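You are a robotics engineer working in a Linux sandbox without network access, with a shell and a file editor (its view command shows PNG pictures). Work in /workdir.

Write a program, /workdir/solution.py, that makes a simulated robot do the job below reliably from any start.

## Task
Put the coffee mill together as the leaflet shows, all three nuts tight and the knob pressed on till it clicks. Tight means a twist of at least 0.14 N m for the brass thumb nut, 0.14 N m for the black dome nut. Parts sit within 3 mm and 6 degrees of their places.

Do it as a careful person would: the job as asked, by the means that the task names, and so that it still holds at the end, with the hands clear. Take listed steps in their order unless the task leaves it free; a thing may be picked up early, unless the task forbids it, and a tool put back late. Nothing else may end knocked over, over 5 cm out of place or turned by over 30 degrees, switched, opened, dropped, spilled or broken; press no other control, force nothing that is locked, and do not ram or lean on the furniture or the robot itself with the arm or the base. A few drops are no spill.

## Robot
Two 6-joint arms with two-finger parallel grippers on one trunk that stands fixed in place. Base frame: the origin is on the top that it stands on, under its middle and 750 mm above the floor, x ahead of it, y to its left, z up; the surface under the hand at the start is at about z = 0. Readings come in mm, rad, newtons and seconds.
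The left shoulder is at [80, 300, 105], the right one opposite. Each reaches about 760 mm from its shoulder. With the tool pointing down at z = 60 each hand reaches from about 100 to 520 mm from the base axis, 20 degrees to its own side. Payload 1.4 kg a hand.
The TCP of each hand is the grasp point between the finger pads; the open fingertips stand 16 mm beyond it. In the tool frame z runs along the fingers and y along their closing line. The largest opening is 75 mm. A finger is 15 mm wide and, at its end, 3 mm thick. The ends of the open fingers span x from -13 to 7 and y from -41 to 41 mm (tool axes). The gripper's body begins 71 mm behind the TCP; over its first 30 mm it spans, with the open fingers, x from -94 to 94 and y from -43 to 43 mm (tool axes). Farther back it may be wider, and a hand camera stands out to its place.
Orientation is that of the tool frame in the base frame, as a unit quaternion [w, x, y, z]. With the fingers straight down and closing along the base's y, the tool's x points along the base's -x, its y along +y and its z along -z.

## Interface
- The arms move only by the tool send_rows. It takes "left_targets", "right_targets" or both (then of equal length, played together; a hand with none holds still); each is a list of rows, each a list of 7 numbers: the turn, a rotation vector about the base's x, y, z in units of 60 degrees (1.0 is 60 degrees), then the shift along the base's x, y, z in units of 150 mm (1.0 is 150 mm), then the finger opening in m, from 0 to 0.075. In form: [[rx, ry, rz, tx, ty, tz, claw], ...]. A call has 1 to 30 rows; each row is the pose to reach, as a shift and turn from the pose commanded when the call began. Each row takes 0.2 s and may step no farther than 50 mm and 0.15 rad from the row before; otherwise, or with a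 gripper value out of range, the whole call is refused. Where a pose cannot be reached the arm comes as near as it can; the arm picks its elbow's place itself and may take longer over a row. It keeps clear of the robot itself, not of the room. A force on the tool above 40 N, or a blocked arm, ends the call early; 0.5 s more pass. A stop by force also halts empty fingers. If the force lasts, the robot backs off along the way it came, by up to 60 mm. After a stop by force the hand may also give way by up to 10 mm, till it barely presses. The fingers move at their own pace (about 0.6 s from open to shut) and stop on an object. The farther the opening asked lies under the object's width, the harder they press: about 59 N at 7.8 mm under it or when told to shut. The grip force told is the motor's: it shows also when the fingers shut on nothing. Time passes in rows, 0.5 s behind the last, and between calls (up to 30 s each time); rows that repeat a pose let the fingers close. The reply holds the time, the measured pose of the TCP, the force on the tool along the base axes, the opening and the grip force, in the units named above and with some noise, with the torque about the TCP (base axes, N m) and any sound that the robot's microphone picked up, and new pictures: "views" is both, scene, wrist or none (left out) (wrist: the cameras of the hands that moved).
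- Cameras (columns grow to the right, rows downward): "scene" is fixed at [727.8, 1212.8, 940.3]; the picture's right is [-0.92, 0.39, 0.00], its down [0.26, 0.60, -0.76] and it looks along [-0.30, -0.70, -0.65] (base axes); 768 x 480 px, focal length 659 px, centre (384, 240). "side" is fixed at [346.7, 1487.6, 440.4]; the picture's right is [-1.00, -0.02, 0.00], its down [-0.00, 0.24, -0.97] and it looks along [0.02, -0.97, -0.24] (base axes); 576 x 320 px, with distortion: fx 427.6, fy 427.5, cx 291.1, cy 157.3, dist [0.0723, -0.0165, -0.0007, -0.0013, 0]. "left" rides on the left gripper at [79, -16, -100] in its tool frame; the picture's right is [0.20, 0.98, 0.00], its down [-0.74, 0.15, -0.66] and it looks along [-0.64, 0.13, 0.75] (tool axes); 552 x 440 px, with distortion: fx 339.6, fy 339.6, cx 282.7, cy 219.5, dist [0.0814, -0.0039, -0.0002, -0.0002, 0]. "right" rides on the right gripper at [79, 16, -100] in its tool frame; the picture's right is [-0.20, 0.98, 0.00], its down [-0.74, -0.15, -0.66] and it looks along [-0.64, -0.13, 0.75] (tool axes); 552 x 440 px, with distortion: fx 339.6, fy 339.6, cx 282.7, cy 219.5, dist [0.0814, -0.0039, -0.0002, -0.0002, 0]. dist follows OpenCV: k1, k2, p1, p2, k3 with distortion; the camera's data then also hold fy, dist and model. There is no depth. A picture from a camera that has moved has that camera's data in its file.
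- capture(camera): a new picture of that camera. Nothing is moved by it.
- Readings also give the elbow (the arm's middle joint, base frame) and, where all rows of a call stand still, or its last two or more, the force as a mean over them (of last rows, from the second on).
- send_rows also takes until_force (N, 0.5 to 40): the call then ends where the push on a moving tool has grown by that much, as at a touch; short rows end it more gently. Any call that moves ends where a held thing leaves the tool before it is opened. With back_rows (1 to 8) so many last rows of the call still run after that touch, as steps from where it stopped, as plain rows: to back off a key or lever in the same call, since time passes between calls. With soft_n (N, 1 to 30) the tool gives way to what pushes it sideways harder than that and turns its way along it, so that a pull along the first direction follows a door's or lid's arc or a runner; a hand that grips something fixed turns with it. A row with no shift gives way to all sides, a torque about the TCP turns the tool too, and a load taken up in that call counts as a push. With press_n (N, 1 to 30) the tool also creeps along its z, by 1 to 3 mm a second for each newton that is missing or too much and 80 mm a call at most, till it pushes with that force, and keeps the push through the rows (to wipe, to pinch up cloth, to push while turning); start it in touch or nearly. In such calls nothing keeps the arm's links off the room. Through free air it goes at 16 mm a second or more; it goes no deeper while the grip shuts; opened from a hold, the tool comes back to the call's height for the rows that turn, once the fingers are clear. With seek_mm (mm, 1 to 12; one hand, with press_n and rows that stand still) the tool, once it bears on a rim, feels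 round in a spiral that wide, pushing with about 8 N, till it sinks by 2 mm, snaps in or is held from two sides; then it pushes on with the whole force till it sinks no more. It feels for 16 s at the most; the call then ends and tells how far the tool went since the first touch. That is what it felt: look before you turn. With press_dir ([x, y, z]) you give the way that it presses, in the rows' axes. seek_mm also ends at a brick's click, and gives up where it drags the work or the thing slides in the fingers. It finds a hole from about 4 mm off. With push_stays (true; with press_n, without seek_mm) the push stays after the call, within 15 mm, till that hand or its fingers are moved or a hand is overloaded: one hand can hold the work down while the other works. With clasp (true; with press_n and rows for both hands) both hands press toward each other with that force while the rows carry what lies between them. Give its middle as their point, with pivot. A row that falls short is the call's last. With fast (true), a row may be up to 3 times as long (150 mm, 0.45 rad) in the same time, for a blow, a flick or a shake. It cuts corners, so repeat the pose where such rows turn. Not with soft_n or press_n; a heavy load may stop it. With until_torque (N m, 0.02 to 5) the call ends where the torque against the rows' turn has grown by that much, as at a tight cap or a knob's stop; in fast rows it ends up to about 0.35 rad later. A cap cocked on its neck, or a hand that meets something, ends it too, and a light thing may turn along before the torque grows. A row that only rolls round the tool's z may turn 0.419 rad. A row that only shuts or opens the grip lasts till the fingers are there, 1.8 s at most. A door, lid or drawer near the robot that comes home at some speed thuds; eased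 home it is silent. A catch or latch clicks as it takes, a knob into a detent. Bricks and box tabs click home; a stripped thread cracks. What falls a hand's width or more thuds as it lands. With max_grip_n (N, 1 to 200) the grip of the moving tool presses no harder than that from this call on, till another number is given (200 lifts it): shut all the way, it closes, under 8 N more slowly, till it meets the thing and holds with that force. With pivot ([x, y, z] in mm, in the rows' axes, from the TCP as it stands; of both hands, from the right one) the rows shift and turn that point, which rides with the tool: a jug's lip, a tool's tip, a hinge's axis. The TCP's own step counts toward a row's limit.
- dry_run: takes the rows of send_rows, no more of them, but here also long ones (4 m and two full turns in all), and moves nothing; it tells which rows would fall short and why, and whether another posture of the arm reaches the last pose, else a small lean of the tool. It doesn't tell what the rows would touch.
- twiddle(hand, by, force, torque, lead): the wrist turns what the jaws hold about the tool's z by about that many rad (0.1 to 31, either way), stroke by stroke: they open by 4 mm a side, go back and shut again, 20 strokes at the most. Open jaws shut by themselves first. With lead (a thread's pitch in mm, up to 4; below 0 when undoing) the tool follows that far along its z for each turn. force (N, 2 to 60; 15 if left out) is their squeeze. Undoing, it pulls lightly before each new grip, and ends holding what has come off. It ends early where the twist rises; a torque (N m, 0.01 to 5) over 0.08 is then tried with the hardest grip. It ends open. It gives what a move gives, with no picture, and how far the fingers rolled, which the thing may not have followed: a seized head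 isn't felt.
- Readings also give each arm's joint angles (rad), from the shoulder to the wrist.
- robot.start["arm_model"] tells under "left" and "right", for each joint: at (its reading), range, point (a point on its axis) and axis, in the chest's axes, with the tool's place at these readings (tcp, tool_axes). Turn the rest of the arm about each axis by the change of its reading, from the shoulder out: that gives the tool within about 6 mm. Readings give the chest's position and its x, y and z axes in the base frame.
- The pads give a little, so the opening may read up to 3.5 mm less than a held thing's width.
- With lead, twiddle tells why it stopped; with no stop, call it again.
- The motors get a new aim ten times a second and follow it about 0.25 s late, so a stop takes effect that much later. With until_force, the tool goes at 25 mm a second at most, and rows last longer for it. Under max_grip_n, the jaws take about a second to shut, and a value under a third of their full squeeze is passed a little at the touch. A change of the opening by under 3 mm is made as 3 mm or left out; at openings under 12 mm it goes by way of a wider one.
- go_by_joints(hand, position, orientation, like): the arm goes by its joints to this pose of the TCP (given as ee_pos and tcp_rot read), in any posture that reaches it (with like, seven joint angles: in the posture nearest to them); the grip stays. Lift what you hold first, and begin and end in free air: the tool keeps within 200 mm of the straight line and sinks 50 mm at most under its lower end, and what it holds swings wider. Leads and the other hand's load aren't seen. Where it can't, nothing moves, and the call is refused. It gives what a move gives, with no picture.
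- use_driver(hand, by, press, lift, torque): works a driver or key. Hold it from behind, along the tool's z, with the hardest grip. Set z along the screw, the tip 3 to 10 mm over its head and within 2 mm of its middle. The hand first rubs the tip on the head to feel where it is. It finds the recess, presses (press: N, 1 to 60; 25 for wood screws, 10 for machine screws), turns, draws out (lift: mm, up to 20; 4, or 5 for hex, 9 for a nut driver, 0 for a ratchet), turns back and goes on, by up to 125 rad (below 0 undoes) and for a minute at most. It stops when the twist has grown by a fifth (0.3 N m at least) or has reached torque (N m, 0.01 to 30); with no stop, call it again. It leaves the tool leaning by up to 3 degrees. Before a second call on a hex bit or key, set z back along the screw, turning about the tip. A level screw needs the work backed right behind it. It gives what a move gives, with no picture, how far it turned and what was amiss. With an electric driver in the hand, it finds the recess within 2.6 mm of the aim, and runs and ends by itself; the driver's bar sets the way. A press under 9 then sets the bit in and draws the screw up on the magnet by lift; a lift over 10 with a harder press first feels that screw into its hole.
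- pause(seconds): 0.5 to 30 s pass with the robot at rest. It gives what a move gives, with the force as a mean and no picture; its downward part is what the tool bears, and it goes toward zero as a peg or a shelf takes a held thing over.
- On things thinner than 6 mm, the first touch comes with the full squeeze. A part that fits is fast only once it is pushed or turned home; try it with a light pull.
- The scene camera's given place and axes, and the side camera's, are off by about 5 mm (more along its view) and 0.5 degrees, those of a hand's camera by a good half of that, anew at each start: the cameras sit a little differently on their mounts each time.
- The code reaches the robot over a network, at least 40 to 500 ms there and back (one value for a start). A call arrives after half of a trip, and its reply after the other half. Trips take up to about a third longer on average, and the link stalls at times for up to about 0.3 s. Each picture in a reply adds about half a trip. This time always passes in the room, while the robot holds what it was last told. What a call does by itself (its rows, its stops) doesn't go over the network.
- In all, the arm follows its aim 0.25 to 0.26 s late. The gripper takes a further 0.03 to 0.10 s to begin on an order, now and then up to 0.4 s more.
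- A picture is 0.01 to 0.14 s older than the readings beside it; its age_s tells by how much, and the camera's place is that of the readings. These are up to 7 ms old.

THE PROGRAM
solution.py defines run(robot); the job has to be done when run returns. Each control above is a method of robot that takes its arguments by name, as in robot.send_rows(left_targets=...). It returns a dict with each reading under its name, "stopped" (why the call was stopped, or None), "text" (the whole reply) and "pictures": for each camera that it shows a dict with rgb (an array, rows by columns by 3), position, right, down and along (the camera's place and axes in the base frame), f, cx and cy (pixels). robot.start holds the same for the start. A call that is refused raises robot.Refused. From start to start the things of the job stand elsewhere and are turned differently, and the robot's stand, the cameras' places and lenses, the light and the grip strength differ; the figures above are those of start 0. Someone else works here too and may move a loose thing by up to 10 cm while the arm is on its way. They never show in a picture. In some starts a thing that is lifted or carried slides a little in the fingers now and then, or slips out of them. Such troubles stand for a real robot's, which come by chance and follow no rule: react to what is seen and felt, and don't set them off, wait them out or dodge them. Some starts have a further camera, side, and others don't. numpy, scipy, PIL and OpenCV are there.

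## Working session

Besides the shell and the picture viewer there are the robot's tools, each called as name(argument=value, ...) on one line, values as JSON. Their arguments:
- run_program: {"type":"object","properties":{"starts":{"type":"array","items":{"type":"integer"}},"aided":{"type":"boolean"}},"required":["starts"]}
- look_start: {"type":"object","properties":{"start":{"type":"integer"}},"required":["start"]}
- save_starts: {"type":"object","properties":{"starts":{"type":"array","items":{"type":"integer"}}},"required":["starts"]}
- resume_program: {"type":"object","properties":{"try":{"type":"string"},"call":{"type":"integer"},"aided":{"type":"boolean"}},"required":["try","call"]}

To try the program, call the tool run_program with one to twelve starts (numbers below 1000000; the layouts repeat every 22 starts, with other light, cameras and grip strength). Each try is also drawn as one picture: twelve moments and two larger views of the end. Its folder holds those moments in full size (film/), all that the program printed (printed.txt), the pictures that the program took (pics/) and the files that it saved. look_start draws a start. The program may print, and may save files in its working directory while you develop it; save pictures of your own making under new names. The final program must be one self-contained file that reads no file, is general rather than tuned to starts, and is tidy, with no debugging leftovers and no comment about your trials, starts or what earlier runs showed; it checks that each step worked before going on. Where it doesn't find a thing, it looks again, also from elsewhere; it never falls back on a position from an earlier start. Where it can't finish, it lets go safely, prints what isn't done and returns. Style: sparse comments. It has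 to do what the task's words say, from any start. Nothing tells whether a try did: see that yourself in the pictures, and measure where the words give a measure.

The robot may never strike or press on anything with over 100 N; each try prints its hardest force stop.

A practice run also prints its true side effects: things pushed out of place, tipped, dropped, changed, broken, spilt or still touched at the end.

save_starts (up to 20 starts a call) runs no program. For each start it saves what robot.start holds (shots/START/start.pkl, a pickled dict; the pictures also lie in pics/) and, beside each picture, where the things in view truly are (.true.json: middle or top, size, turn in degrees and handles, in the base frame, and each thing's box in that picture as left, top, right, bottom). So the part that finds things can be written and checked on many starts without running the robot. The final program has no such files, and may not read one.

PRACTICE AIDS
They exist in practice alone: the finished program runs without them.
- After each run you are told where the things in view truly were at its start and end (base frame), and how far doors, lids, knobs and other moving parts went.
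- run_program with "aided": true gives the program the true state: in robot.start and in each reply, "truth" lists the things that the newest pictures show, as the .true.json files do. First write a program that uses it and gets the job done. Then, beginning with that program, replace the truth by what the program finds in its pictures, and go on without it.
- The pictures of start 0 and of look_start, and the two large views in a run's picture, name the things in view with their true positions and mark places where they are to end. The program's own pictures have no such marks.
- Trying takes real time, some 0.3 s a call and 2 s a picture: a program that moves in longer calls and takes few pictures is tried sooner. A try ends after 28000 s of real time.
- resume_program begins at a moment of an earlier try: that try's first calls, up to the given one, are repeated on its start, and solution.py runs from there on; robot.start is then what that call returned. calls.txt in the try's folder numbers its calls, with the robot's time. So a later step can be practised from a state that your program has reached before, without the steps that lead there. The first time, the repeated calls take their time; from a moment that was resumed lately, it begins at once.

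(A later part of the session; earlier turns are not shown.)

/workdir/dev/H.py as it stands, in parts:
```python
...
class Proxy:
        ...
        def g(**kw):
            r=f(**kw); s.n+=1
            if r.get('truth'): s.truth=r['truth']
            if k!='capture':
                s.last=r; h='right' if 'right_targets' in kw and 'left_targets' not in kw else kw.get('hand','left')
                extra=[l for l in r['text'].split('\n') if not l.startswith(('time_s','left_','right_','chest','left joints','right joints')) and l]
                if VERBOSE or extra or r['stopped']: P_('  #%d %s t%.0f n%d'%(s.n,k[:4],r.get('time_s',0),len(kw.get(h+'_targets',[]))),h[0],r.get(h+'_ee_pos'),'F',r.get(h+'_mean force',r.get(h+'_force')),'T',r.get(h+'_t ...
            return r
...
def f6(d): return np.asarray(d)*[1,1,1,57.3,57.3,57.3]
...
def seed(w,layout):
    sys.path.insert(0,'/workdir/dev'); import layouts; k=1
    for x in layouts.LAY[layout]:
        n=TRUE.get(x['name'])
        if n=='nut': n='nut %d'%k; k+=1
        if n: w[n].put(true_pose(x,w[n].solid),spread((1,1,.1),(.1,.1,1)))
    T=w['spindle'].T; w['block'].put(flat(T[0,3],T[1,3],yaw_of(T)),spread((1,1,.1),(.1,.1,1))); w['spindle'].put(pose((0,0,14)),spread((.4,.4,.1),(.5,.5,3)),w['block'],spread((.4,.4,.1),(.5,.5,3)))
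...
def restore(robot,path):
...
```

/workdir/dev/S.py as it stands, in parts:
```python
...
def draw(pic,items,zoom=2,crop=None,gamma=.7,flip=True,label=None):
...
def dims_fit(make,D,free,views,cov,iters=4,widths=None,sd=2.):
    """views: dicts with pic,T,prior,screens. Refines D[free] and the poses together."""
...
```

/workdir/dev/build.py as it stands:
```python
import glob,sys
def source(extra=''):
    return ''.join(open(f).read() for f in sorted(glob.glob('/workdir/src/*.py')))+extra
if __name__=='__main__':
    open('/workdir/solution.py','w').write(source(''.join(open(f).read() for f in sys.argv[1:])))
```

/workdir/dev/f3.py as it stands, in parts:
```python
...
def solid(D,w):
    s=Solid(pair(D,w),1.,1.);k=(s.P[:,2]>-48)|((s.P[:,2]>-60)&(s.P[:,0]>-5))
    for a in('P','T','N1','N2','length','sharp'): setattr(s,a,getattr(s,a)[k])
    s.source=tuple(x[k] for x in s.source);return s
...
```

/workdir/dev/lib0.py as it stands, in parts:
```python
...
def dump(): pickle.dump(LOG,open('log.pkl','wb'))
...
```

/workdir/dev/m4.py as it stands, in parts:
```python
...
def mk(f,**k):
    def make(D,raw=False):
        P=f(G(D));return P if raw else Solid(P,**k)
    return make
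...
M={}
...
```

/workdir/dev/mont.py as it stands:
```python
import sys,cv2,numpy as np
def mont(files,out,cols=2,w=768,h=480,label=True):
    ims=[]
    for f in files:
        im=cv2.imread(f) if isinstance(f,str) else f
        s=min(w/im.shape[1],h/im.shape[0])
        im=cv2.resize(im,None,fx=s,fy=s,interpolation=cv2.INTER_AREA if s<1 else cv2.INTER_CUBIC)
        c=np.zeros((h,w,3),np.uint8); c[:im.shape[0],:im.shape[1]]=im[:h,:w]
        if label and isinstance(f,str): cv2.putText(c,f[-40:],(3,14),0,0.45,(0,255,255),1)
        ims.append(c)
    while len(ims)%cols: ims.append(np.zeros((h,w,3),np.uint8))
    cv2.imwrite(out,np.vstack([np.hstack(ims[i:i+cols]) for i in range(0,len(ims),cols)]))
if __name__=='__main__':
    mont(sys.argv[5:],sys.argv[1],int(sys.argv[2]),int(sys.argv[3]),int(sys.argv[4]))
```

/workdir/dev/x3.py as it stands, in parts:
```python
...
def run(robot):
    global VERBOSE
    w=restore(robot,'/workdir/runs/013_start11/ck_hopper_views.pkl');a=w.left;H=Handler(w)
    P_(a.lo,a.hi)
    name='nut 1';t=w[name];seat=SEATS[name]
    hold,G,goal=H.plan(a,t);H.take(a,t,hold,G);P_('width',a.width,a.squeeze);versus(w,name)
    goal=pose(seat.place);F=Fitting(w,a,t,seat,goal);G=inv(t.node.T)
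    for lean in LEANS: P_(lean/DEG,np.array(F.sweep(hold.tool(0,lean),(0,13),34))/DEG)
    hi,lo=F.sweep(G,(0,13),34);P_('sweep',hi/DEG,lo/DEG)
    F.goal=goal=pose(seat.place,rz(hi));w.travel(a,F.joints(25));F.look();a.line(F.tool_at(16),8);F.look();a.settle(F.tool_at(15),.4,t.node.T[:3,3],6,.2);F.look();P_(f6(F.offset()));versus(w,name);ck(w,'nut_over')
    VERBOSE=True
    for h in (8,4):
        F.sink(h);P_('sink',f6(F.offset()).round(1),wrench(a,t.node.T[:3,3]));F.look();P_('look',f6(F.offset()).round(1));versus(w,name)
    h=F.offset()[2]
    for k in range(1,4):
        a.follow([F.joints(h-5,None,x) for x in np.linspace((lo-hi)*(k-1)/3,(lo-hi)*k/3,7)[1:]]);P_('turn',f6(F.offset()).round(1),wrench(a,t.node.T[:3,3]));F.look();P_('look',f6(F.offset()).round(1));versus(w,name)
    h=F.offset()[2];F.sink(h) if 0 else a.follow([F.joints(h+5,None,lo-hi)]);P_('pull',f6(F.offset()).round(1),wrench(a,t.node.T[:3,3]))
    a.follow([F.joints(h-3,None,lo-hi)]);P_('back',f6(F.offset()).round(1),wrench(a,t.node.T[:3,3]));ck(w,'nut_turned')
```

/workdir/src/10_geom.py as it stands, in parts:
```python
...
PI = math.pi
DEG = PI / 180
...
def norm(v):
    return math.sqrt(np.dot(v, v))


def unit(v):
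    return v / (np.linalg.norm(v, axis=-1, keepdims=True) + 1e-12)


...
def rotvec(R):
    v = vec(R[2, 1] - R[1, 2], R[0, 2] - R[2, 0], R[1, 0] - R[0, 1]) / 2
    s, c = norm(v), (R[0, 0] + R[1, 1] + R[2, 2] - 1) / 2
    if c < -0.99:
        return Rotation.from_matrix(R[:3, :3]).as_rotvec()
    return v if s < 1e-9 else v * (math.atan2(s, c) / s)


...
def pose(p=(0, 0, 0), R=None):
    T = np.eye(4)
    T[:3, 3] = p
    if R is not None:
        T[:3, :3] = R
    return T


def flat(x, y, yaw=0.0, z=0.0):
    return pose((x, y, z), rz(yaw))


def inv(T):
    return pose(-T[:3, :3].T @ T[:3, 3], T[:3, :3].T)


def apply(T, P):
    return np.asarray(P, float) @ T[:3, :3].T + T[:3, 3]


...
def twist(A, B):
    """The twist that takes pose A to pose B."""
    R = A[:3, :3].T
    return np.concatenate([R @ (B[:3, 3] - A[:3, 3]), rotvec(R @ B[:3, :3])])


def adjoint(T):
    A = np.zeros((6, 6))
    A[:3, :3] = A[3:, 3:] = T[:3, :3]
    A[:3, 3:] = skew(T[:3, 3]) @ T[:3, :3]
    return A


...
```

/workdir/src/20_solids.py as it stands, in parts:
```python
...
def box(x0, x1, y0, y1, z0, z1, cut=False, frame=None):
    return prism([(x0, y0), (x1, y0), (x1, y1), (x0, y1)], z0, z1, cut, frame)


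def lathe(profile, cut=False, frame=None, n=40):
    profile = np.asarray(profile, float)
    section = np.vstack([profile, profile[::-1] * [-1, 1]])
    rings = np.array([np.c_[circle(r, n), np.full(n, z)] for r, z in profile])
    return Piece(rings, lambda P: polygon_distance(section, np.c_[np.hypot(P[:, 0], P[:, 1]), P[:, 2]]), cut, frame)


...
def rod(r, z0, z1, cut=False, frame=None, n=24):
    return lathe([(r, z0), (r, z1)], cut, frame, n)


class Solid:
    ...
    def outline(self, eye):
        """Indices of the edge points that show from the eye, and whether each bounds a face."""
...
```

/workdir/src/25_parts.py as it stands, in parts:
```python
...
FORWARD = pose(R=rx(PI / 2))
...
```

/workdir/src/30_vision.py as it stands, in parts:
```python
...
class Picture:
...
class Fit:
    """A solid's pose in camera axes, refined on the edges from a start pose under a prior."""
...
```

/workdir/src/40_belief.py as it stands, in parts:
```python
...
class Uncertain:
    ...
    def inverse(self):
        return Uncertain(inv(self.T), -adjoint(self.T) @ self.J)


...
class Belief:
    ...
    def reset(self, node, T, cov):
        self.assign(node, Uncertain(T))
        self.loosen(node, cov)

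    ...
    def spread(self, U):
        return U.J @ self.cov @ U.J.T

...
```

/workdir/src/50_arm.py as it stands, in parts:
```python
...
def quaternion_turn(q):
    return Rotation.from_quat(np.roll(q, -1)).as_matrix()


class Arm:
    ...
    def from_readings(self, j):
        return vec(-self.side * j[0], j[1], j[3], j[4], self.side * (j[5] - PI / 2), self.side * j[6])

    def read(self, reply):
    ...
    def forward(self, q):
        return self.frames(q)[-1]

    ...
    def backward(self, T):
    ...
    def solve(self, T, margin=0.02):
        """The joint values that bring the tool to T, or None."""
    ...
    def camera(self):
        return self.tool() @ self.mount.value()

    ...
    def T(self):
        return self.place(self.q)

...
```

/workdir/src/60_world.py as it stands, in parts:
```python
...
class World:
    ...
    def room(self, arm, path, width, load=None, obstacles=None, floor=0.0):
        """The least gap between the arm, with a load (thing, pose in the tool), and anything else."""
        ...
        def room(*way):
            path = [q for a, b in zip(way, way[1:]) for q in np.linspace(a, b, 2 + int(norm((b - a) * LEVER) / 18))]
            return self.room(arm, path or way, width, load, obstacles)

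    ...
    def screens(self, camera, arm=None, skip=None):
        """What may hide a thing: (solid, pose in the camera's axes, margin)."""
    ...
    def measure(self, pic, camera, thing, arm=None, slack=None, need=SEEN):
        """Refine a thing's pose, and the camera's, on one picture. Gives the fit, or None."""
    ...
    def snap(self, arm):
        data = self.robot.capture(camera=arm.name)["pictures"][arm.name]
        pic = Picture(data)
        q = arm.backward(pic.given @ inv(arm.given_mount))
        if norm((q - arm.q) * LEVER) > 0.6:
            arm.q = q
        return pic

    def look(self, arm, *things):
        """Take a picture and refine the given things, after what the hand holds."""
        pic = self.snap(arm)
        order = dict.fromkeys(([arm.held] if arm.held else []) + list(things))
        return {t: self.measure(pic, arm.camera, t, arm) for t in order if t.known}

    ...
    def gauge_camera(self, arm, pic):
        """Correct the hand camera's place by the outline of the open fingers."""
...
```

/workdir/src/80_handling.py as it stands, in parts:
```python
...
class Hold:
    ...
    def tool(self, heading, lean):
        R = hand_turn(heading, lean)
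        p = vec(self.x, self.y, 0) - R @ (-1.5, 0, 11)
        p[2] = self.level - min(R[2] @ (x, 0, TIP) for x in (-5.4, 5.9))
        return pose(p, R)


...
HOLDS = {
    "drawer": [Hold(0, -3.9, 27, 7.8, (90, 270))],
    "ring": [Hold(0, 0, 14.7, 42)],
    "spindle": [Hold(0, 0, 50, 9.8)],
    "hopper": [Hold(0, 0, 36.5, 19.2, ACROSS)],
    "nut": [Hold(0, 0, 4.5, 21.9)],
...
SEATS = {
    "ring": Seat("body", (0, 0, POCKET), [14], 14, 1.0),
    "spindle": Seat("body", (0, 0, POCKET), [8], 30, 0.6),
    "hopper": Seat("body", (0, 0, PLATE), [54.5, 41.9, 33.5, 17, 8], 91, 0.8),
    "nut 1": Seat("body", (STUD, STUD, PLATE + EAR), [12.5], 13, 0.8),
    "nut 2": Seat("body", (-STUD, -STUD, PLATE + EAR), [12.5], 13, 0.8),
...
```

```bash
cd /workdir/dev && cat > O.py <<'E'
from S import *
os.makedirs('/tmp/off',exist_ok=True);os.chdir('/tmp/off')
exec(open('/workdir/dev/H.py').read())
P_=print
class Fake:
    Refused=Exception
    def __init__(s,start): s.start=start
def off(path):
    path='/workdir/runs/'+path
    st=pickle.load(open(os.path.dirname(path)+'/start.pkl','rb'));return restore(Fake(st),path)
E
cat > y1.py <<'E'
from O import *
w=off('013_start11/ck_hopper_views.pkl');a=w.left
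for name in('nut 1','nut 2'):
  t=w[name];seat=SEATS[name];hold=HOLDS['nut'][0];ax=w['body'].T@pose(seat.place);print(name,ax[:3,3],np.linalg.norm(ax[:2,3]-a.base[:2,3]))
  for lean in (0,16,28,40):
    G=hold.tool(0,lean*DEG);row=''
    for turn in np.arange(24)*PI/12:
        p=[a.solve(ax@flat(0,0,turn,h)@G,.04) for h in(0,13)]
        if any(q is None for q in p): row+='    .    ';continue
        r={k:w.room(a,p,34,None,[(x.solid,x.T)]) for k,x in w.things.items() if x is not t};k=min(r,key=r.get)
        row+='%5.1f%-4s'%(r[k],k[:3] if r[k]<w.room(a,p,34,None,[])-.01 else 'own')
    print(lean,row)
E
python y1.py; cd ..; python -c "
import cv2,sys
sys.path.insert(0,'dev')
from mont import mont
ims=[cv2.imread('runs/014_start11/o/%04d.jpg'%n)[250:650,300:800] for n in (169,181,192)]
mont(ims,'view/a.png',3,600,480)"
```

```text
nut 1 [159.22 377.62  80.46] 125.9772224157022
0   4.8hop     .        .        .        .        .        .        .      4.2hop   4.6hop   2.7hop  -0.5hop  -1.1spi  -7.9spi  -9.3spi -10.3spi  -9.4spi  -7.8spi  -0.9spi  -0.4hop   2.7hop   4.6hop   4.2hop   4.8hop 
16     .        .        .        .        .        .        .        .        .        .      4.2hop   0.9hop  -0.3hop   2.4hop   7.3hop  -5.3own  -2.9own   2.3hop  -0.3hop   0.9hop   4.2hop   4.8hop   2.6hop     .    
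28     .        .        .        .        .        .        .        .        .        .        .      4.7hop   5.4hop   6.5hop   6.9hop -19.1own -18.9own   5.9own   5.4hop   4.8hop   4.8hop     .        .        .    
40     .        .        .        .        .        .        .        .        .        .        .        .        .      5.8hop  -3.5own -30.6own -34.6own  -7.0own   5.0hop   4.8hop     .        .        .        .    
nut 2 [292.87 434.12  80.55] 268.730831063214
0     .        .        .        .        .        .        .        .      3.1hop   4.7hop   4.4hop   4.7hop   4.7hop   4.7hop   4.8hop   6.0hop   5.0hop   4.7hop   4.7hop   4.7hop   4.4hop   4.7hop   3.1hop  -0.2hop 
16     .        .        .        .        .        .        .        .      4.5hop   4.7hop   2.6hop   1.7hop   2.6hop   4.7hop   4.9hop   6.1hop   5.1hop   4.7hop   2.6hop   1.7hop   2.6hop   4.7hop   4.5hop   1.3hop 
28     .        .        .        .        .        .        .        .        .      4.6hop   0.2hop  -0.6hop  -0.4hop  -0.2hop   5.0hop   6.1hop   5.3hop  -0.2hop  -0.3hop  -0.6hop   0.1hop   4.7hop   4.7hop     .    
40     .        .        .        .        .        .        .        .        .        .      1.0hop  -1.0hop  -3.3spi  -9.1spi  -2.4spi  -1.0spi  -2.7spi  -9.2spi  -3.3spi  -0.9hop   1.0hop   4.6hop     .        .    
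```

View /workdir/view/a.png

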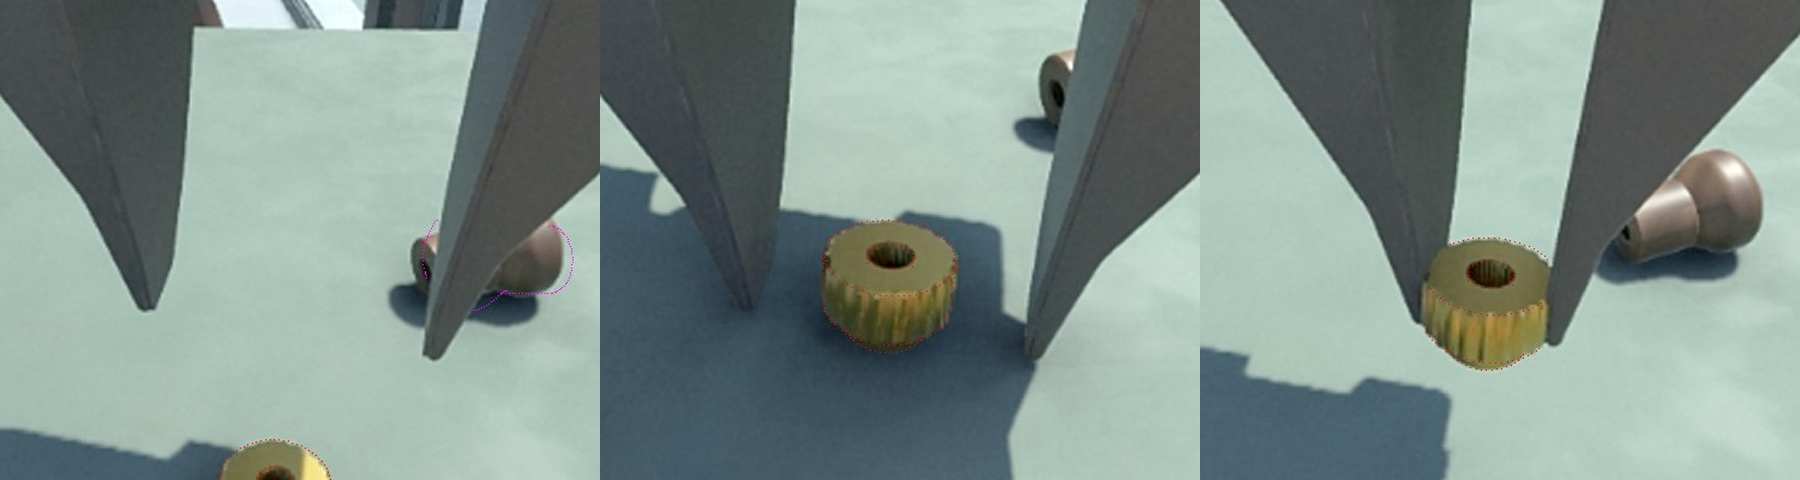

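```bash
cd /workdir && sed -i "s/name='nut 1'/name='nut 2'/; s/hi,lo=F.sweep(G,(0,13),34)/hi,lo=F.sweep(G,(0,13,25),24)/; s/    for lean in LEANS.*//" dev/x3.py && python dev/build.py dev/H.py dev/X.py dev/x3.py
```

```text
(no output)
```

resume_program(try="013_start11", call=166, aided=true)

```text
start 11: the program ran to its end; ended at 363 s after 43 calls; force stops 0; side effects: mill nut1 is still touched; picture: runs/015_start11/film.png
truly, at the start (base frame, mm): coffee mill body middle [225.0, 406.0, 47.0], turned 158.0 degrees; grounds drawer middle [280.0, 586.0, 21.0], turned 89.0 degrees; ring burr middle [304.0, 54.0, 11.0], turned 105.0 degrees; burr spindle middle [263.0, 193.0, 63.0], turned -121.0 degrees; copper hopper middle [68.0, 748.0, 23.0], turned 117.0 degrees; hopper lid middle [162.0, 23.0, 7.0], turned 65.0 degrees; grind wheel middle [80.0, 472.0, 5.0], turned -178.0 degrees; steel crank middle [370.0, 376.0, 12.0], turned -106.0 degrees; brass thumb nut middle [260.0, 717.0, 8.0], turned 145.0 degrees; brass thumb nut middle [405.0, 570.0, 8.0], turned 129.0 degrees; black dome nut middle [411.0, 129.0, 10.0], turned -140.0 degrees; crank knob middle [334.0, 792.0, 13.0], turned -171.0 degrees; ring shelf middle [341.0, -270.0, 6.0], turned -90.0 degrees; leaflet middle [561.0, 344.0, 133.0], turned -92.0 degrees; wooden pillar middle [228.0, -280.0, 60.0], turned -90.0 degrees; wooden pillar middle [228.0, -330.0, 60.0], turned -90.0 degrees
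truly, at the end (base frame, mm): coffee mill body middle [225.0, 406.0, 47.0], turned 158.0 degrees; grounds drawer middle [280.0, 586.0, 21.0], turned 89.0 degrees; ring burr middle [225.0, 406.0, 73.0], turned 157.0 degrees; burr spindle middle [225.0, 407.0, 111.0], turned -18.0 degrees; copper hopper middle [225.0, 406.0, 99.0], turned -22.0 degrees; hopper lid middle [162.0, 23.0, 7.0], turned 65.0 degrees; grind wheel middle [80.0, 472.0, 5.0], turned -178.0 degrees; steel crank middle [370.0, 376.0, 12.0], turned -106.0 degrees; brass thumb nut middle [260.0, 717.0, 8.0], turned 145.0 degrees; brass thumb nut middle [293.0, 440.0, 100.0], turned 6.0 degrees; black dome nut middle [411.0, 129.0, 10.0], turned -140.0 degrees; crank knob middle [334.0, 792.0, 13.0], turned -171.0 degrees; ring shelf middle [341.0, -270.0, 6.0], turned -90.0 degrees; wooden pillar middle [228.0, -280.0, 60.0], turned -90.0 degrees; wooden pillar middle [228.0, -330.0, 60.0], turned -90.0 degrees; wooden pillar middle [228.0, -380.0, 60.0], turned -90.0 degrees
```

```bash
cd /workdir; cut -c1-190 runs/015_start11/log.txt | grep -v 'see#.*\(ring\|spindle\|hopper\)'
```

```text
[-3.02 -1.54  0.03 -1.54 -1.54 -2.06] [2.58 2.06 3.05 1.54 1.54 2.06]
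   see#169 nut 2 s0.72 p1.00 inn [-0.3 -2.6 -3.5  0.6 -0.1  1. ] 
   see#169 drawer FAILED p0.06
   see#171 nut 2 s0.67 p1.00 inn [ 0.4 -2.2 -2.5  0.3 -0.2 -0.6] 
   see#181 nut 2 s0.67 p1.00 inn [ 1.2 -1.2 -0.6  0.4  0.2  0.8] 
   see#186 nut 2 s0.70 p0.74 inn [ 0.1 -0.8 -1.1  0.1  2.1  0.2] 
width 20.9 58.1
   truth nut 2 [404.0, 568.0, 49.0] 129.0 1 [42.0, 57.0] est-true [1.1 1.4 0.5] yaw 130.2 tilt 1.1
sweep 75.0 -149.99999999999997
   see#188 nut 2 s0.66 p0.75 inn [ 0.1 -0.1 -0.4  1.5  0.6 -0. ] 
   see#188 body s0.77 p0.47 inn [ 0.3  1.3  0.8  0.3 -0.5 -0.2] 
   see#190 nut 2 s0.59 p0.73 inn [ 0.2 -0.3 -0.4  1.2 -0.1 -0.9] 
   see#190 body s0.75 p0.49 inn [ 0.3  0.1 -0.  -0.1 -0.2 -0. ] 
   see#197 nut 2 s0.59 p0.74 inn [ 0.1 -0.4 -0.5  0.9  0.2 -0.4] 
   see#197 body s0.75 p0.50 inn [ 0.7 -0.5  0.2 -0.1 -0.1  0.2] 
[-2.42  0.52 14.69  0.33  0.25  0.11]
   truth nut 2 [297.0, 434.0, 104.0] -129.0 1 [97.0, 112.0] est-true [-2.4  1.3 -1.3] yaw -127.1 tilt 0.4
== CK nut_over call 197 real 49
  #198 send t344 n3 l [299.2, 427.8, 110.6] F [0.6, -0.5, 2.5] T [-0.04, 0.03, 0.05] w 20.9 57.7 
sink [-1.   0.3 10.4  0.   0.6 -0. ] [-0.91  0.37 -2.64 -0.1  -0.21 -0.02]
   see#199 nut 2 s0.60 p0.73 inn [ 0.  -0.3 -0.3  0.8 -0.  -0.4] 
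   see#199 body s0.76 p0.49 inn [-0.2 -0.3 -0.3 -0.1 -0.1  0. ] 
look [-3.  -0.2 10.6  0.2  0.5  0. ]
   truth nut 2 [296.0, 436.0, 101.0] -129.0 1 [93.0, 108.0] est-true [-1.6  0.2 -2.4] yaw -127.1 tilt 0.6
  #200 send t346 n3 l [299.6, 428.1, 110.4] F [1.4, 1.1, 6.1] T [-0.03, 0.09, 0.0] w 20.9 58.3 
sink [-1.5  0.3 10.5  0.3  0.9 -0. ] [-1.46 -0.31 -5.78  0.08 -0.37 -0.04]
   see#201 nut 2 s0.60 p0.73 inn [ 0.  -0.3 -0.3  0.7  0.1 -0.5] 
   see#201 body s0.75 p0.49 inn [-0.2 -0.6 -0.2 -0.2 -0.  -0. ] 
look [-3.2 -0.3 10.6  0.4  0.8  0. ]
   truth nut 2 [296.0, 436.0, 101.0] -129.0 1 [93.0, 108.0] est-true [-1.6  0.4 -2.3] yaw -127.2 tilt 0.9
  #202 send t351 n13 l [299.2, 424.4, 109.2] F [1.2, -0.5, 4.8] T [-0.02, 0.06, 0.05] w 20.9 58.0 
turn [ -0.6   3.8  11.6   1.1   1.1 -75.2] [-3.52 -1.95 -6.44  0.79 -1.04 -0.06]
   see#203 nut 2 s0.63 p0.73 inn [ 0.1 -0.5 -0.4  0.1 -0.1 -0.1] 
   see#203 body FAILED p0.09
look [ -1.5   5.2  11.1   1.2   1.1 -75.2]
   truth nut 2 [297.0, 430.0, 101.0] 156.0 1 [93.0, 108.0] est-true [ 0.8  2.1 -1.9] yaw 157.7 tilt 1.4
  #204 send t355 n13 l [294.6, 425.0, 109.7] F [-0.6, -2.1, 2.3] T [-0.06, 0.05, -0.02] w 20.9 57.6 
turn [   3.3    2.8   11.3    1.2    0.6 -150.1] [-3.93 -0.61 -6.52  0.45 -1.3   0.1 ]
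   see#205 nut 2 s0.69 p0.53 inn [ 0.3 -0.2 -0.2  0.8 -0.9 -0.2] 
   see#205 body FAILED p0.03
look [   2.7    3.2   10.7    1.1    0.5 -150.3]
   truth nut 2 [291.0, 430.0, 101.0] 81.0 2 [93.0, 108.0] est-true [ 2.6  0.2 -2.2] yaw 82.6 tilt 0.7
  #206 send t359 n13 l [291.6, 428.8, 111.3] F [-1.6, -1.3, 1.6] T [-0.08, -0.01, 0.03] w 20.9 57.3 
turn [  5.4  -1.6  10.   -1.5   0.5 135. ] [-2.89  0.75 -4.56 -0.04 -0.91  0.06]
   see#207 nut 2 s0.65 p0.73 inn [ 0.2 -0.3 -0.3  0.7 -0.6 -0.2] 
   see#207 body s0.84 p0.21 inn [ 1.1 -0.6 -0.4 -0.2 -0.2 -0.3] 
look [  4.7  -3.   10.6  -1.3   0.2 134.9]
   truth nut 2 [287.0, 436.0, 101.0] 6.0 2 [93.0, 108.0] est-true [ 0.5 -3.7 -2.4] yaw 7.8 tilt 1.0
  #208 send t361 n2 l [296.5, 432.0, 116.8] F [-4.1, -4.3, -3.7] T [0.09, 0.01, 0.04] w 20.9 58.0 
pull [ -0.4   0.8  16.1  -0.8   0.1 135.2] [-5.87 -3.46 -3.72  0.85 -1.61  0.27]
  #209 send t363 n2 l [297.1, 432.4, 110.8] F [0.8, 0.9, 2.6] T [0.0, 0.03, -0.01] w 20.9 58.2 
back [ -1.4   1.2  10.3   0.2   0.5 135. ] [-7.27 -1.64 -5.48  0.43 -1.92  0.19]
== CK nut_turned call 209 real 105
```

```bash
cd /workdir && ls runs/015_start11/pics | tail -24; tail -12 runs/015_start11/calls.txt | cut -c1-200; grep -n 'see#\(199\|201\)' runs/015_start11/log.txt; cat runs/015_start11/pics/*_left.json | tail -c 900
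```

```text
206_left.json
206_left.png
208_left.json
208_left.png
219_left.json
219_left.png
224_left.json
224_left.png
227_left.json
227_left.png
229_left.json
229_left.png
236_left.json
236_left.png
239_left.json
239_left.png
241_left.json
241_left.png
243_left.json
243_left.png
245_left.json
245_left.png
247_left.json
247_left.png
198 344.0 s send_rows
199 344.3 s capture
200 346.5 s send_rows
201 346.7 s capture
202 350.9 s send_rows
203 351.1 s capture
204 355.1 s send_rows
205 355.4 s capture
206 359.3 s send_rows
207 359.6 s capture
208 361.4 s send_rows
209 362.6 s send_rows
27:   see#199 nut 2 s0.60 p0.73 inn [ 0.  -0.3 -0.3  0.8 -0.  -0.4] 
28:   see#199 body s0.76 p0.49 inn [-0.2 -0.3 -0.3 -0.1 -0.1  0. ] 
29:   see#199 hopper s0.65 p0.72 inn [ 0.3  0.  -0.3 -0.1 -0.3  0. ] 
30:   see#199 spindle s0.61 p0.24 inn [ 0.2 -0.3 -0.1 -0.4  0.4  0.1] 
35:   see#201 nut 2 s0.60 p0.73 inn [ 0.  -0.3 -0.3  0.7  0.1 -0.5] 
36:   see#201 body s0.75 p0.49 inn [-0.2 -0.6 -0.2 -0.2 -0.  -0. ] 
37:   see#201 hopper s0.69 p0.72 inn [ 0.1  0.1 -0.3 -0.1 -0.2  0.1] 
38:   see#201 spindle s0.62 p0.22 inn [ 0.2 -0.1 -0.  -0.4  0.3  0.6] 
.0814, -0.0039, -0.0002, -0.0002, 0], "model": "radial", "age_s": 0.064}{"position": [271.9, 328.5, 187.9], "right": [-0.9714, 0.2312, -0.0541], "down": [0.0928, 0.5796, 0.8096], "along": [0.2185, 0.7815, -0.5845], "f": 339.6, "cx": 282.7, "cy": 219.5, "fy": 339.6, "dist": [0.0814, -0.0039, -0.0002, -0.0002, 0], "model": "radial", "age_s": 0.095}{"position": [189.4, 431.3, 183.0], "right": [-0.0279, 0.9935, -0.1102], "down": [0.5433, 0.1075, 0.8326], "along": [0.8391, -0.0367, -0.5428], "f": 339.6, "cx": 282.7, "cy": 219.5, "fy": 339.6, "dist": [0.0814, -0.0039, -0.0002, -0.0002, 0], "model": "radial", "age_s": 0.089}{"position": [264.0, 536.2, 177.6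], "right": [0.9481, 0.3041, -0.0929], "down": [0.2262, -0.4397, 0.8692], "along": [0.2235, -0.845, -0.4857], "f": 339.6, "cx": 282.7, "cy": 219.5, "fy": 339.6, "dist": [0.0814, -0.0039, -0.0002, -0.0002, 0], "model": "radial", "age_s": 0.08}
```

```bash
cd /workdir/dev && cat > y2.py <<'E'
from O import *
import json
w=off('015_start11/ck_nut_over.pkl');a=w.left
print(a.given_mount)
for n in (236,239,241,243,245,247):
    d=json.load(open(f'/workdir/runs/015_start11/pics/{n}_left.json'));d['rgb']=np.zeros((8,8,3),'uint8');p=Picture(d);T=p.given@inv(a.given_mount);q=a.backward(T)
    print(n,T[:3,3],a.forward(q)[:3,3],q,f6(twist(T,a.forward(q))))
E
python y2.py; grep '#\(198\|20[0246]\) send' ../runs/015_start11/log.txt; python -c "
import pickle;s=pickle.load(open('../runs/015_start11/start.pkl','rb'));print(s['arm_model']['left']);print(s['chest position'])"
```

```text
[[  0.2   -0.74  -0.64  78.52]
 [  0.98   0.15   0.13 -15.3 ]
 [  0.    -0.66   0.75 -99.54]
 [  0.     0.     0.     1.  ]]
236 [300.32 428.85 114.93] [300.32 428.85 114.93] [0.5  0.1  1.75 1.47 0.22 1.97] [ 0.  0.  0.  0.  0. -0.]
239 [300.24 429.71 110.62] [300.24 429.71 110.62] [0.5  0.1  1.76 1.45 0.22 1.97] [-0.  0.  0. -0. -0. -0.]
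241 [300.4  429.98 110.51] [300.4  429.98 110.51] [0.5  0.09 1.77 1.44 0.22 1.97] [-0.  0. -0. -0. -0. -0.]
243 [300.25 425.09 109.32] [300.25 425.09 109.32] [ 0.49 -0.05  1.92  1.08  0.14  0.63] [ 0.  0. -0. -0. -0.  0.]
245 [293.77 425.12 109.68] [293.77 425.12 109.68] [ 0.53 -0.08  1.94  1.08 -0.23 -0.67] [ 0. -0.  0. -0.  0. -0.]
247 [290.47 430.28 111.36] [290.47 430.28 111.36] [ 0.57  0.06  1.8   1.46 -0.31 -2.04] [ 0. -0. -0. -0.  0.  0.]
  #198 send t344 n3 l [299.2, 427.8, 110.6] F [0.6, -0.5, 2.5] T [-0.04, 0.03, 0.05] w 20.9 57.7 
  #200 send t346 n3 l [299.6, 428.1, 110.4] F [1.4, 1.1, 6.1] T [-0.03, 0.09, 0.0] w 20.9 58.3 
  #202 send t351 n13 l [299.2, 424.4, 109.2] F [1.2, -0.5, 4.8] T [-0.02, 0.06, 0.05] w 20.9 58.0 
  #204 send t355 n13 l [294.6, 425.0, 109.7] F [-0.6, -2.1, 2.3] T [-0.06, 0.05, -0.02] w 20.9 57.6 
  #206 send t359 n13 l [291.6, 428.8, 111.3] F [-1.6, -1.3, 1.6] T [-0.08, -0.01, 0.03] w 20.9 57.3 
{'at': [0.00646, 0.45047, 0.0, 1.3275, 1.40045, 1.56783, 0.0075], 'range': [[-2.58309, 3.01942], [-1.53589, 2.05949], [0.0, 0.0], [0.03491, 3.05433], [-1.53589, 1.53589], [0.03491, 3.10669], [-2.05949, 2.05949]], 'point': [[60.0, 300.0, -40.9], [80.0, 299.8, 0.0], [80.0, 299.8, 0.0], [195.0, 299.1, 237.7], [447.1, 297.5, 246.0], [483.8, 297.3, 170.6], [443.0, 297.4, 136.8]], 'axis': [[0.0, 0.0, -1.0], [0.0064, 1.0, 0.0], [0.0, 0.0, 0.0], [0.0064, 1.0, 0.0], [0.0064, 1.0, 0.0], [0.9993, -0.0064, -0.037], [0.037, 0.0028, 0.9993]], 'slides': [False, False, False, False, False, False, False], 'tcp': [394.2, 297.0, 7.5], 'tool_axes': [[-0.9993, -0.0011, 0.037], [-0.0012, 1.0, -0.0027], [-0.037, -0.0028, -0.9993]]}
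[-0.0, 0.1, 105.1]
```

```bash
cd /workdir/dev && cat > y3.py <<'E'
from O import *
w=off('015_start11/ck_nut_over.pkl');a=w.left
for run in('008_start11','007_start7'):
  L=pickle.load(open(f'/workdir/runs/{run}/log.pkl','rb'));last=None;k=0
  for e in L:
    r=e['r']
    if 'left_ee_pos' in r: last=r
    if 'left' in r.get('pictures',{}) and last:
        k+=1
        if k%6: continue
        q=a.from_readings(last['left_joint angles']);F=a.forward(q);E=pose(last['left_ee_pos'],quaternion_turn(last['left_tcp_rot']));C=Picture(r['pictures']['left']).given
        print(q,'ee-F',E[:3,3]-F[:3,3],'mountF',(inv(F)@C)[:3,3],'mountE',(inv(E)@C)[:3,3],rotvec(E[:3,:3]@F[:3,:3].T)*57.3)
E
python y3.py
```

```text
[-1.02  0.46  1.59  1.28  0.62  1.66] ee-F [0.53 0.03 0.49] mountF [ 77.84 -15.55 -99.39] mountE [ 78.65 -15.29 -99.12] [-0.13 -0.03  0.06]
[-0.1   0.04  2.33  0.15 -0.73 -0.54] ee-F [ 0.08  0.02 -0.04] mountF [  79.75  -15.76 -100.47] mountE [  79.63  -15.88 -100.59] [-0.05 -0.04 -0.01]
[ 0.52  0.29  1.72  1.19 -0.53 -1.03] ee-F [ 0.32 -0.28  0.1 ] mountF [  78.95  -15.13 -100.24] mountE [  79.35  -15.27 -100.32] [ 0.09 -0.09 -0.18]
[ 0.38 -0.25  2.04  1.41 -0.01 -1.66] ee-F [ 0.01 -0.15  0.11] mountF [ 79.49 -15.88 -99.77] mountE [ 79.59 -15.66 -99.73] [-0.02 -0.06  0.07]
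[ 0.65 -0.14  1.92  1.41 -0.14 -0.64] ee-F [-0.22  0.09 -0.06] mountF [  79.03  -14.91 -100.09] mountE [ 78.95 -15.07 -99.99] [-0.03  0.08 -0.03]
[ 0.14 -0.41  2.11  1.37  0.42  1.4 ] ee-F [0.12 0.   0.15] mountF [ 77.62 -16.24 -99.52] mountE [ 77.78 -16.13 -99.31] [-0.04 -0.13  0.06]
[ 0.95  0.81  0.98  1.44 -0.42  1.  ] ee-F [-0.2   0.41  0.3 ] mountF [  77.47  -16.43 -100.44] mountE [ 77.84 -16.5  -99.91] [-0.02 -0.05 -0.04]
[ 0.91 -0.03  2.07  0.6   0.05  0.23] ee-F [ 0.05  0.1  -0.03] mountF [ 77.94 -15.65 -98.95] mountE [ 78.06 -15.44 -99.03] [-0.02 -0.01  0.11]
[0.84 0.91 0.91 0.96 0.74 0.9 ] ee-F [0.09 0.09 0.4 ] mountF [ 78.49 -16.74 -99.04] mountE [ 78.58 -16.59 -99.  ] [0.12 0.08 0.02]
[ 2.16 -0.01  2.37  1.06 -0.38  0.81] ee-F [-0.03 -0.39 -0.14] mountF [ 78.11 -17.23 -99.59] mountE [ 78.35 -17.53 -99.57] [-0.06 -0.1  -0.02]
[1.35 0.53 1.33 1.12 0.56 1.26] ee-F [-0.39 -0.26  0.48] mountF [ 78.1  -17.04 -99.45] mountE [ 78.39 -17.66 -99.27] [ 0.06  0.06 -0.09]
[-0.72  0.14  2.17  0.84 -0.42  1.2 ] ee-F [-0.15  0.01 -0.01] mountF [ 79.32 -16.69 -98.97] mountE [ 79.2  -16.72 -99.03] [0.03 0.01 0.  ]
[-1.07  0.13  1.66  1.53 -0.1  -0.3 ] ee-F [-0.1  -0.03  0.09] mountF [ 77.8  -17.24 -99.64] mountE [ 77.83 -17.15 -99.53] [ 0.03 -0.03 -0.08]
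[-0.79 -0.43  1.51  1.49 -0.19  0.63] ee-F [ 0.39 -0.14  0.12] mountF [ 79.17 -17.09 -99.48] mountE [ 79.57 -17.12 -99.55] [-0.05  0.   -0.01]
[-1.6   0.15  1.02  1.53  0.95  1.87] ee-F [-0.2  -0.34  0.02] mountF [  80.14  -16.68 -100.22] mountE [  79.85  -16.67 -100.1 ] [ 0.06 -0.04 -0.1 ]
[-1.61  0.25  1.8  -1.36  1.53 -0.06] ee-F [-0.35 -0.3  -0.49] mountF [  79.92  -16.19 -101.13] mountE [  79.27  -16.36 -100.85] [ 0.05 -0.01  0.04]
[-1.67  0.77  0.37 -1.52  1.3  -1.37] ee-F [0.16 0.37 0.43] mountF [  79.04  -16.91 -100.86] mountE [  79.55  -16.78 -101.16] [-0.17 -0.04 -0.04]
[-1.68  0.89  0.2  -1.36  1.18 -1.42] ee-F [-0.11  0.12 -0.04] mountF [  78.96  -16.77 -100.74] mountE [  79.08  -16.73 -100.6 ] [-0.06  0.04 -0.  ]
[-1.6   0.41  0.93 -1.45  1.03 -1.01] ee-F [0.12 0.24 0.28] mountF [  79.39  -17.18 -101.12] mountE [  79.54  -17.26 -101.49] [-0.02 -0.07  0.04]
```

```bash
cd /workdir && python - <<'E'
p='src/60_world.py';s=open(p).read()
a=s.index('        data = self.robot.capture(camera=arm.name)');b=s.index('    def look(self')
s=s[:a]+'''        return Picture(self.robot.capture(camera=arm.name)["pictures"][arm.name])

'''+s[b:]
open(p,'w').write(s)
E
cd dev; cat > y4.py <<'E'
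from O import *
import layouts
draw_=lambda *a:None
World.measure=_measure
run,lay=sys.argv[1],int(sys.argv[2])
L=pickle.load(open(f'/workdir/runs/{run}/log.pkl','rb'));st=pickle.load(open(f'/workdir/shots/{lay}/start.pkl','rb'))
w=World(Proxy(Fake(st)));seed(w,lay);a=w.left
for t in w.things.values():
    if not t.parent: w.belief.reset(t.node,t.node.T,spread((.4,.4,.1),(.1,.1,.6)));t.slack=spread((1,1,.1),(.1,.1,1))
w['knob'].known=False;w['easel'].known=False
print(w.gauge_camera(a,Picture(st['pictures']['left'])))
_bl=Fit.blunted
def bl(self):
    info,pull=_bl(self)
    if self.solid in (w.solids['body'],w.jaws): return info,pull
    mid=apply(self.T,self.outline.P.mean(0));ray=self.T[:3,:3].T@unit(mid);A=adjoint(pose(self.outline.P.mean(0)));c=np.zeros((6,6));c[:3,:3]=np.outer(ray,ray)*(.05*norm(mid))**2
    soft=np.linalg.inv(np.eye(6)+info@A@c@A.T);i=soft@info;return (i+i.T)/2,soft@pull
Fit.blunted=bl
views=[];last=None
for e in L:
    r=e['r']
    if 'left_ee_pos' in r: last=r
    if 'left' in r.get('pictures',{}) and last: views.append((last,Picture(r['pictures']['left'])))
out={}
for rep in range(2):
  for r,pic in views:
    a.read(r);got=[]
    if a.width>74 and rep==0: w.gauge_camera(a,pic)
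    for t in sorted(w.things.values(),key=lambda t:-t.solid.radius):
        if t.known and norm(t.middle-a.T[:3,3])<330:
            f=w.measure(pic,a.camera,t,a,need=.6)
            if f and f.part>.45: got.append((t,f))
    for t,f in got if rep else ():
        U=a.camera().inverse()@t.tool();m0,m1=apply(U.T,t.solid.middle),apply(f.T,t.solid.middle)
        if norm(m0)<260: out.setdefault(t.name.split()[0],[]).append(dict(pic=pic,T=U.T,prior=U.T,cov=w.belief.spread(U)+spread(.3,.1),screens=w.screens(a.camera().T,a,t)))
print({k:len(v) for k,v in out.items()})
for k,v in out.items():
    sol=w.solids[k];rr=[]
    for x in v:
        m=apply(x['T'],sol.middle);ray=x['T'][:3,:3].T@unit(m);c=x['cov'].copy();c[:3,:3]+=np.outer(ray,ray)*100
        f=Fit(x['pic'],sol,x['T'],x['T'],c,x['screens']);rr.append((norm(m),100*(norm(apply(f.T,sol.middle))/norm(m)-1)))
    print(k,' '.join('%.0f:%.1f'%r for r in rr),'MED %.1f'%np.median([r[1] for r in rr]))
for v in out.values():
    for x in v: x['screens']=[];x['pic'].maps={}
pickle.dump({k:[(dict(rgb=x['pic'].rgb,f=x['pic'].focal[0],cx=x['pic'].centre[0],cy=x['pic'].centre[1],dist=x['pic'].dist,position=np.zeros(3),right=[1,0,0],down=[0,1,0],along=[0,0,1]),x['T'],x['cov']) for x in v] for k,v in out.items()},open(f'/workdir/dev/cal_{lay}.pkl','wb'))
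E
(time python y4.py 008_start11 11) 2>&1 | tail -22; python y4.py 007_start7 7 | tail
```

```text
Traceback (most recent call last):
  File "/workdir/dev/y4.py", line 4, in <module>
    World.measure=_measure
                  ^^^^^^^^
NameError: name '_measure' is not defined. Did you mean: 'measure'?

real	0m0.724s
user	0m0.490s
sys	0m0.062sTraceback (most recent call last):
  File "/workdir/dev/y4.py", line 4, in <module>
    World.measure=_measure
                  ^^^^^^^^
NameError: name '_measure' is not defined. Did you mean: 'measure'?
```

```bash
cd /workdir/dev; sed -i 's/_measure/measure0/g' H.py y4.py; (time python y4.py 008_start11 11) 2>&1 | tail -22; python y4.py 007_start7 7 | tail
```

```text
True
{'ring': 7, 'dome': 6, 'block': 2, 'spindle': 3, 'crank': 6, 'body': 16, 'nut': 12, 'drawer': 8, 'wheel': 1, 'hopper': 6}
ring 156:1.2 162:0.4 142:1.2 165:1.0 156:0.6 172:1.1 243:0.8 MED 1.0
dome 222:-1.5 154:-0.1 181:-0.6 134:-1.3 168:-0.2 155:0.7 MED -0.4
block 231:0.0 216:0.3 MED 0.2
spindle 170:0.0 178:0.3 179:-0.1 MED 0.0
crank 180:-0.3 196:-0.3 195:-0.5 171:-0.2 175:-0.2 172:-0.0 MED -0.2
body 225:0.1 209:0.2 247:0.2 218:0.1 222:0.2 209:0.0 214:-0.1 214:0.3 201:0.2 219:0.0 206:0.1 207:-0.1 196:0.2 220:0.1 195:-0.1 211:0.1 MED 0.1
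nut 157:2.6 143:1.5 190:7.5 141:2.0 158:3.0 213:2.9 248:2.2 244:3.9 169:3.4 95:1.2 172:2.7 188:4.3 MED 2.8
drawer 214:0.3 243:0.7 189:0.9 209:1.2 185:1.0 180:0.5 165:0.7 201:0.2 MED 0.7
wheel 167:0.5 MED 0.5
hopper 197:0.7 173:0.9 209:0.2 181:0.1 179:-0.0 166:0.0 MED 0.2

real	0m37.603s
user	0m37.638s
sys	0m2.436s
True
{'lid': 5, 'block': 2, 'spindle': 4, 'wheel': 1, 'dome': 2}
lid 163:0.1 162:-0.7 182:-1.2 168:-0.3 179:-0.4 MED -0.4
block 198:0.6 225:-0.3 MED 0.2
spindle 244:0.5 213:-2.1 246:0.1 209:0.3 MED 0.2
wheel 171:1.2 MED 1.2
dome 253:1.0 258:0.2 MED 0.6
```

```bash
cd /workdir/dev; cat > m10.py <<'E'
from m4 import *
C=pickle.load(open('cal_11.pkl','rb'));C7=pickle.load(open('cal_7.pkl','rb'))
for k,v in C7.items(): C.setdefault(k,[]).extend(v)
N={}
N['nut']=(dict(R=10.65,z=5,h=14.7,r=6.8,b=3.7),M['nut'][1])
N['ring']=(dict(R=20.8,h=21.8,a=16.3,b=13,lx=26.5,ly=4.05,lh=11.7),M['ring'][1])
N['wheel']=(dict(R=19.5,h=9.7,b=5.75),M['wheel'][1])
N['dome']=(dict(R=10.7,h=12.5,r1=9,z1=16.4,r2=5.1,z2=19.2,z3=20),M['dome'][1])
N['lid']=(dict(R=41,t=2.7,r=14.9,z=6.4,h=13.6,b=5.2),lambda g:[lathe([(g.R,0),(g.R,g.t),(g.r,g.z),(g.r,g.h)]),rod(g.b,0,g.h,True)])
N['drawer']=(dict(w=44.6,L=107.2,h=35.8,iw=39.8,iL=102.3,f=4.3,pw=51.7,pt=7.8,ph=41.6,kz=21.2,kr=8.3,k0=21,k1=27.4),lambda g:[box(-g.w,g.w,0,g.L,0,g.h),box(-g.iw,g.iw,0,g.iL,g.f,g.h,True),box(-g.pw,g.pw,-g.pt,0,0,g.ph),lathe([(4,g.pt),(4,g.k0-2),(g.kr,g.k0),(g.kr,g.k1-2.5),(5.5,g.k1)],frame=pose((0,0,g.kz))@FORWARD)])
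ims=[]
for k,(D,f) in N.items():
    V=[dict(pic=Picture(d),T=T,prior=T,cov=c) for d,T,c in C[k]];print(k,len(V))
    sol=dims_fit(mk(f,spacing=1.2 if k!='drawer' else 2),D,list(D),V,None,4,widths=(1.5,1.2,1,1),sd=1.)
    ims+=[draw(v['pic'],[(sol,v['T'])],300,8) for v in sorted(V,key=lambda v:norm(v['T'][:3,3]))[:3]]
mont(ims,'../view/a.png',6,300,300)
E
python m10.py
```

```text
nut 12
R=10.60(0.03) z=4.95(0.05) h=14.67(0.06) r=6.82(0.07) b=3.68(0.04)
scores [0.67 0.76 0.71 0.65 0.67 0.84 0.74 0.71 0.72 0.69 0.74 0.54]
ring 7
R=20.83(0.04) h=21.62(0.06) a=16.33(0.04) b=13.37(0.05) lx=26.54(0.06) ly=4.13(0.04) lh=11.48(0.08)
scores [0.7  0.78 0.73 0.75 0.78 0.79 0.46]
wheel 2
R=19.41(0.07) h=9.55(0.10) b=5.58(0.10)
scores [0.63 0.61]
dome 8
R=10.78(0.04) h=12.22(0.25) r1=8.95(0.18) z1=16.29(0.23) r2=5.03(0.31) z2=19.33(0.15) z3=19.95(1.00)
scores [0.67 0.67 0.91 0.82 0.83 0.82 0.78 0.73]
lid 5
R=41.18(0.14) t=2.70(0.05) r=14.96(0.06) z=5.21(0.09) h=13.53(0.07) b=5.18(0.05)
scores [0.76 0.83 0.82 0.78 0.85]
drawer 8
w=44.45(0.05) L=107.33(0.11) h=35.52(0.05) iw=39.60(0.04) iL=102.46(0.11) f=4.20(0.07) pw=51.72(0.06) pt=7.90(0.03) ph=41.39(0.07) kz=21.33(0.08) kr=8.78(0.05) k0=21.13(0.08) k1=28.84(0.07)
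scores [0.45 0.54 0.77 0.8  0.8  0.77 0.78 0.74]
```

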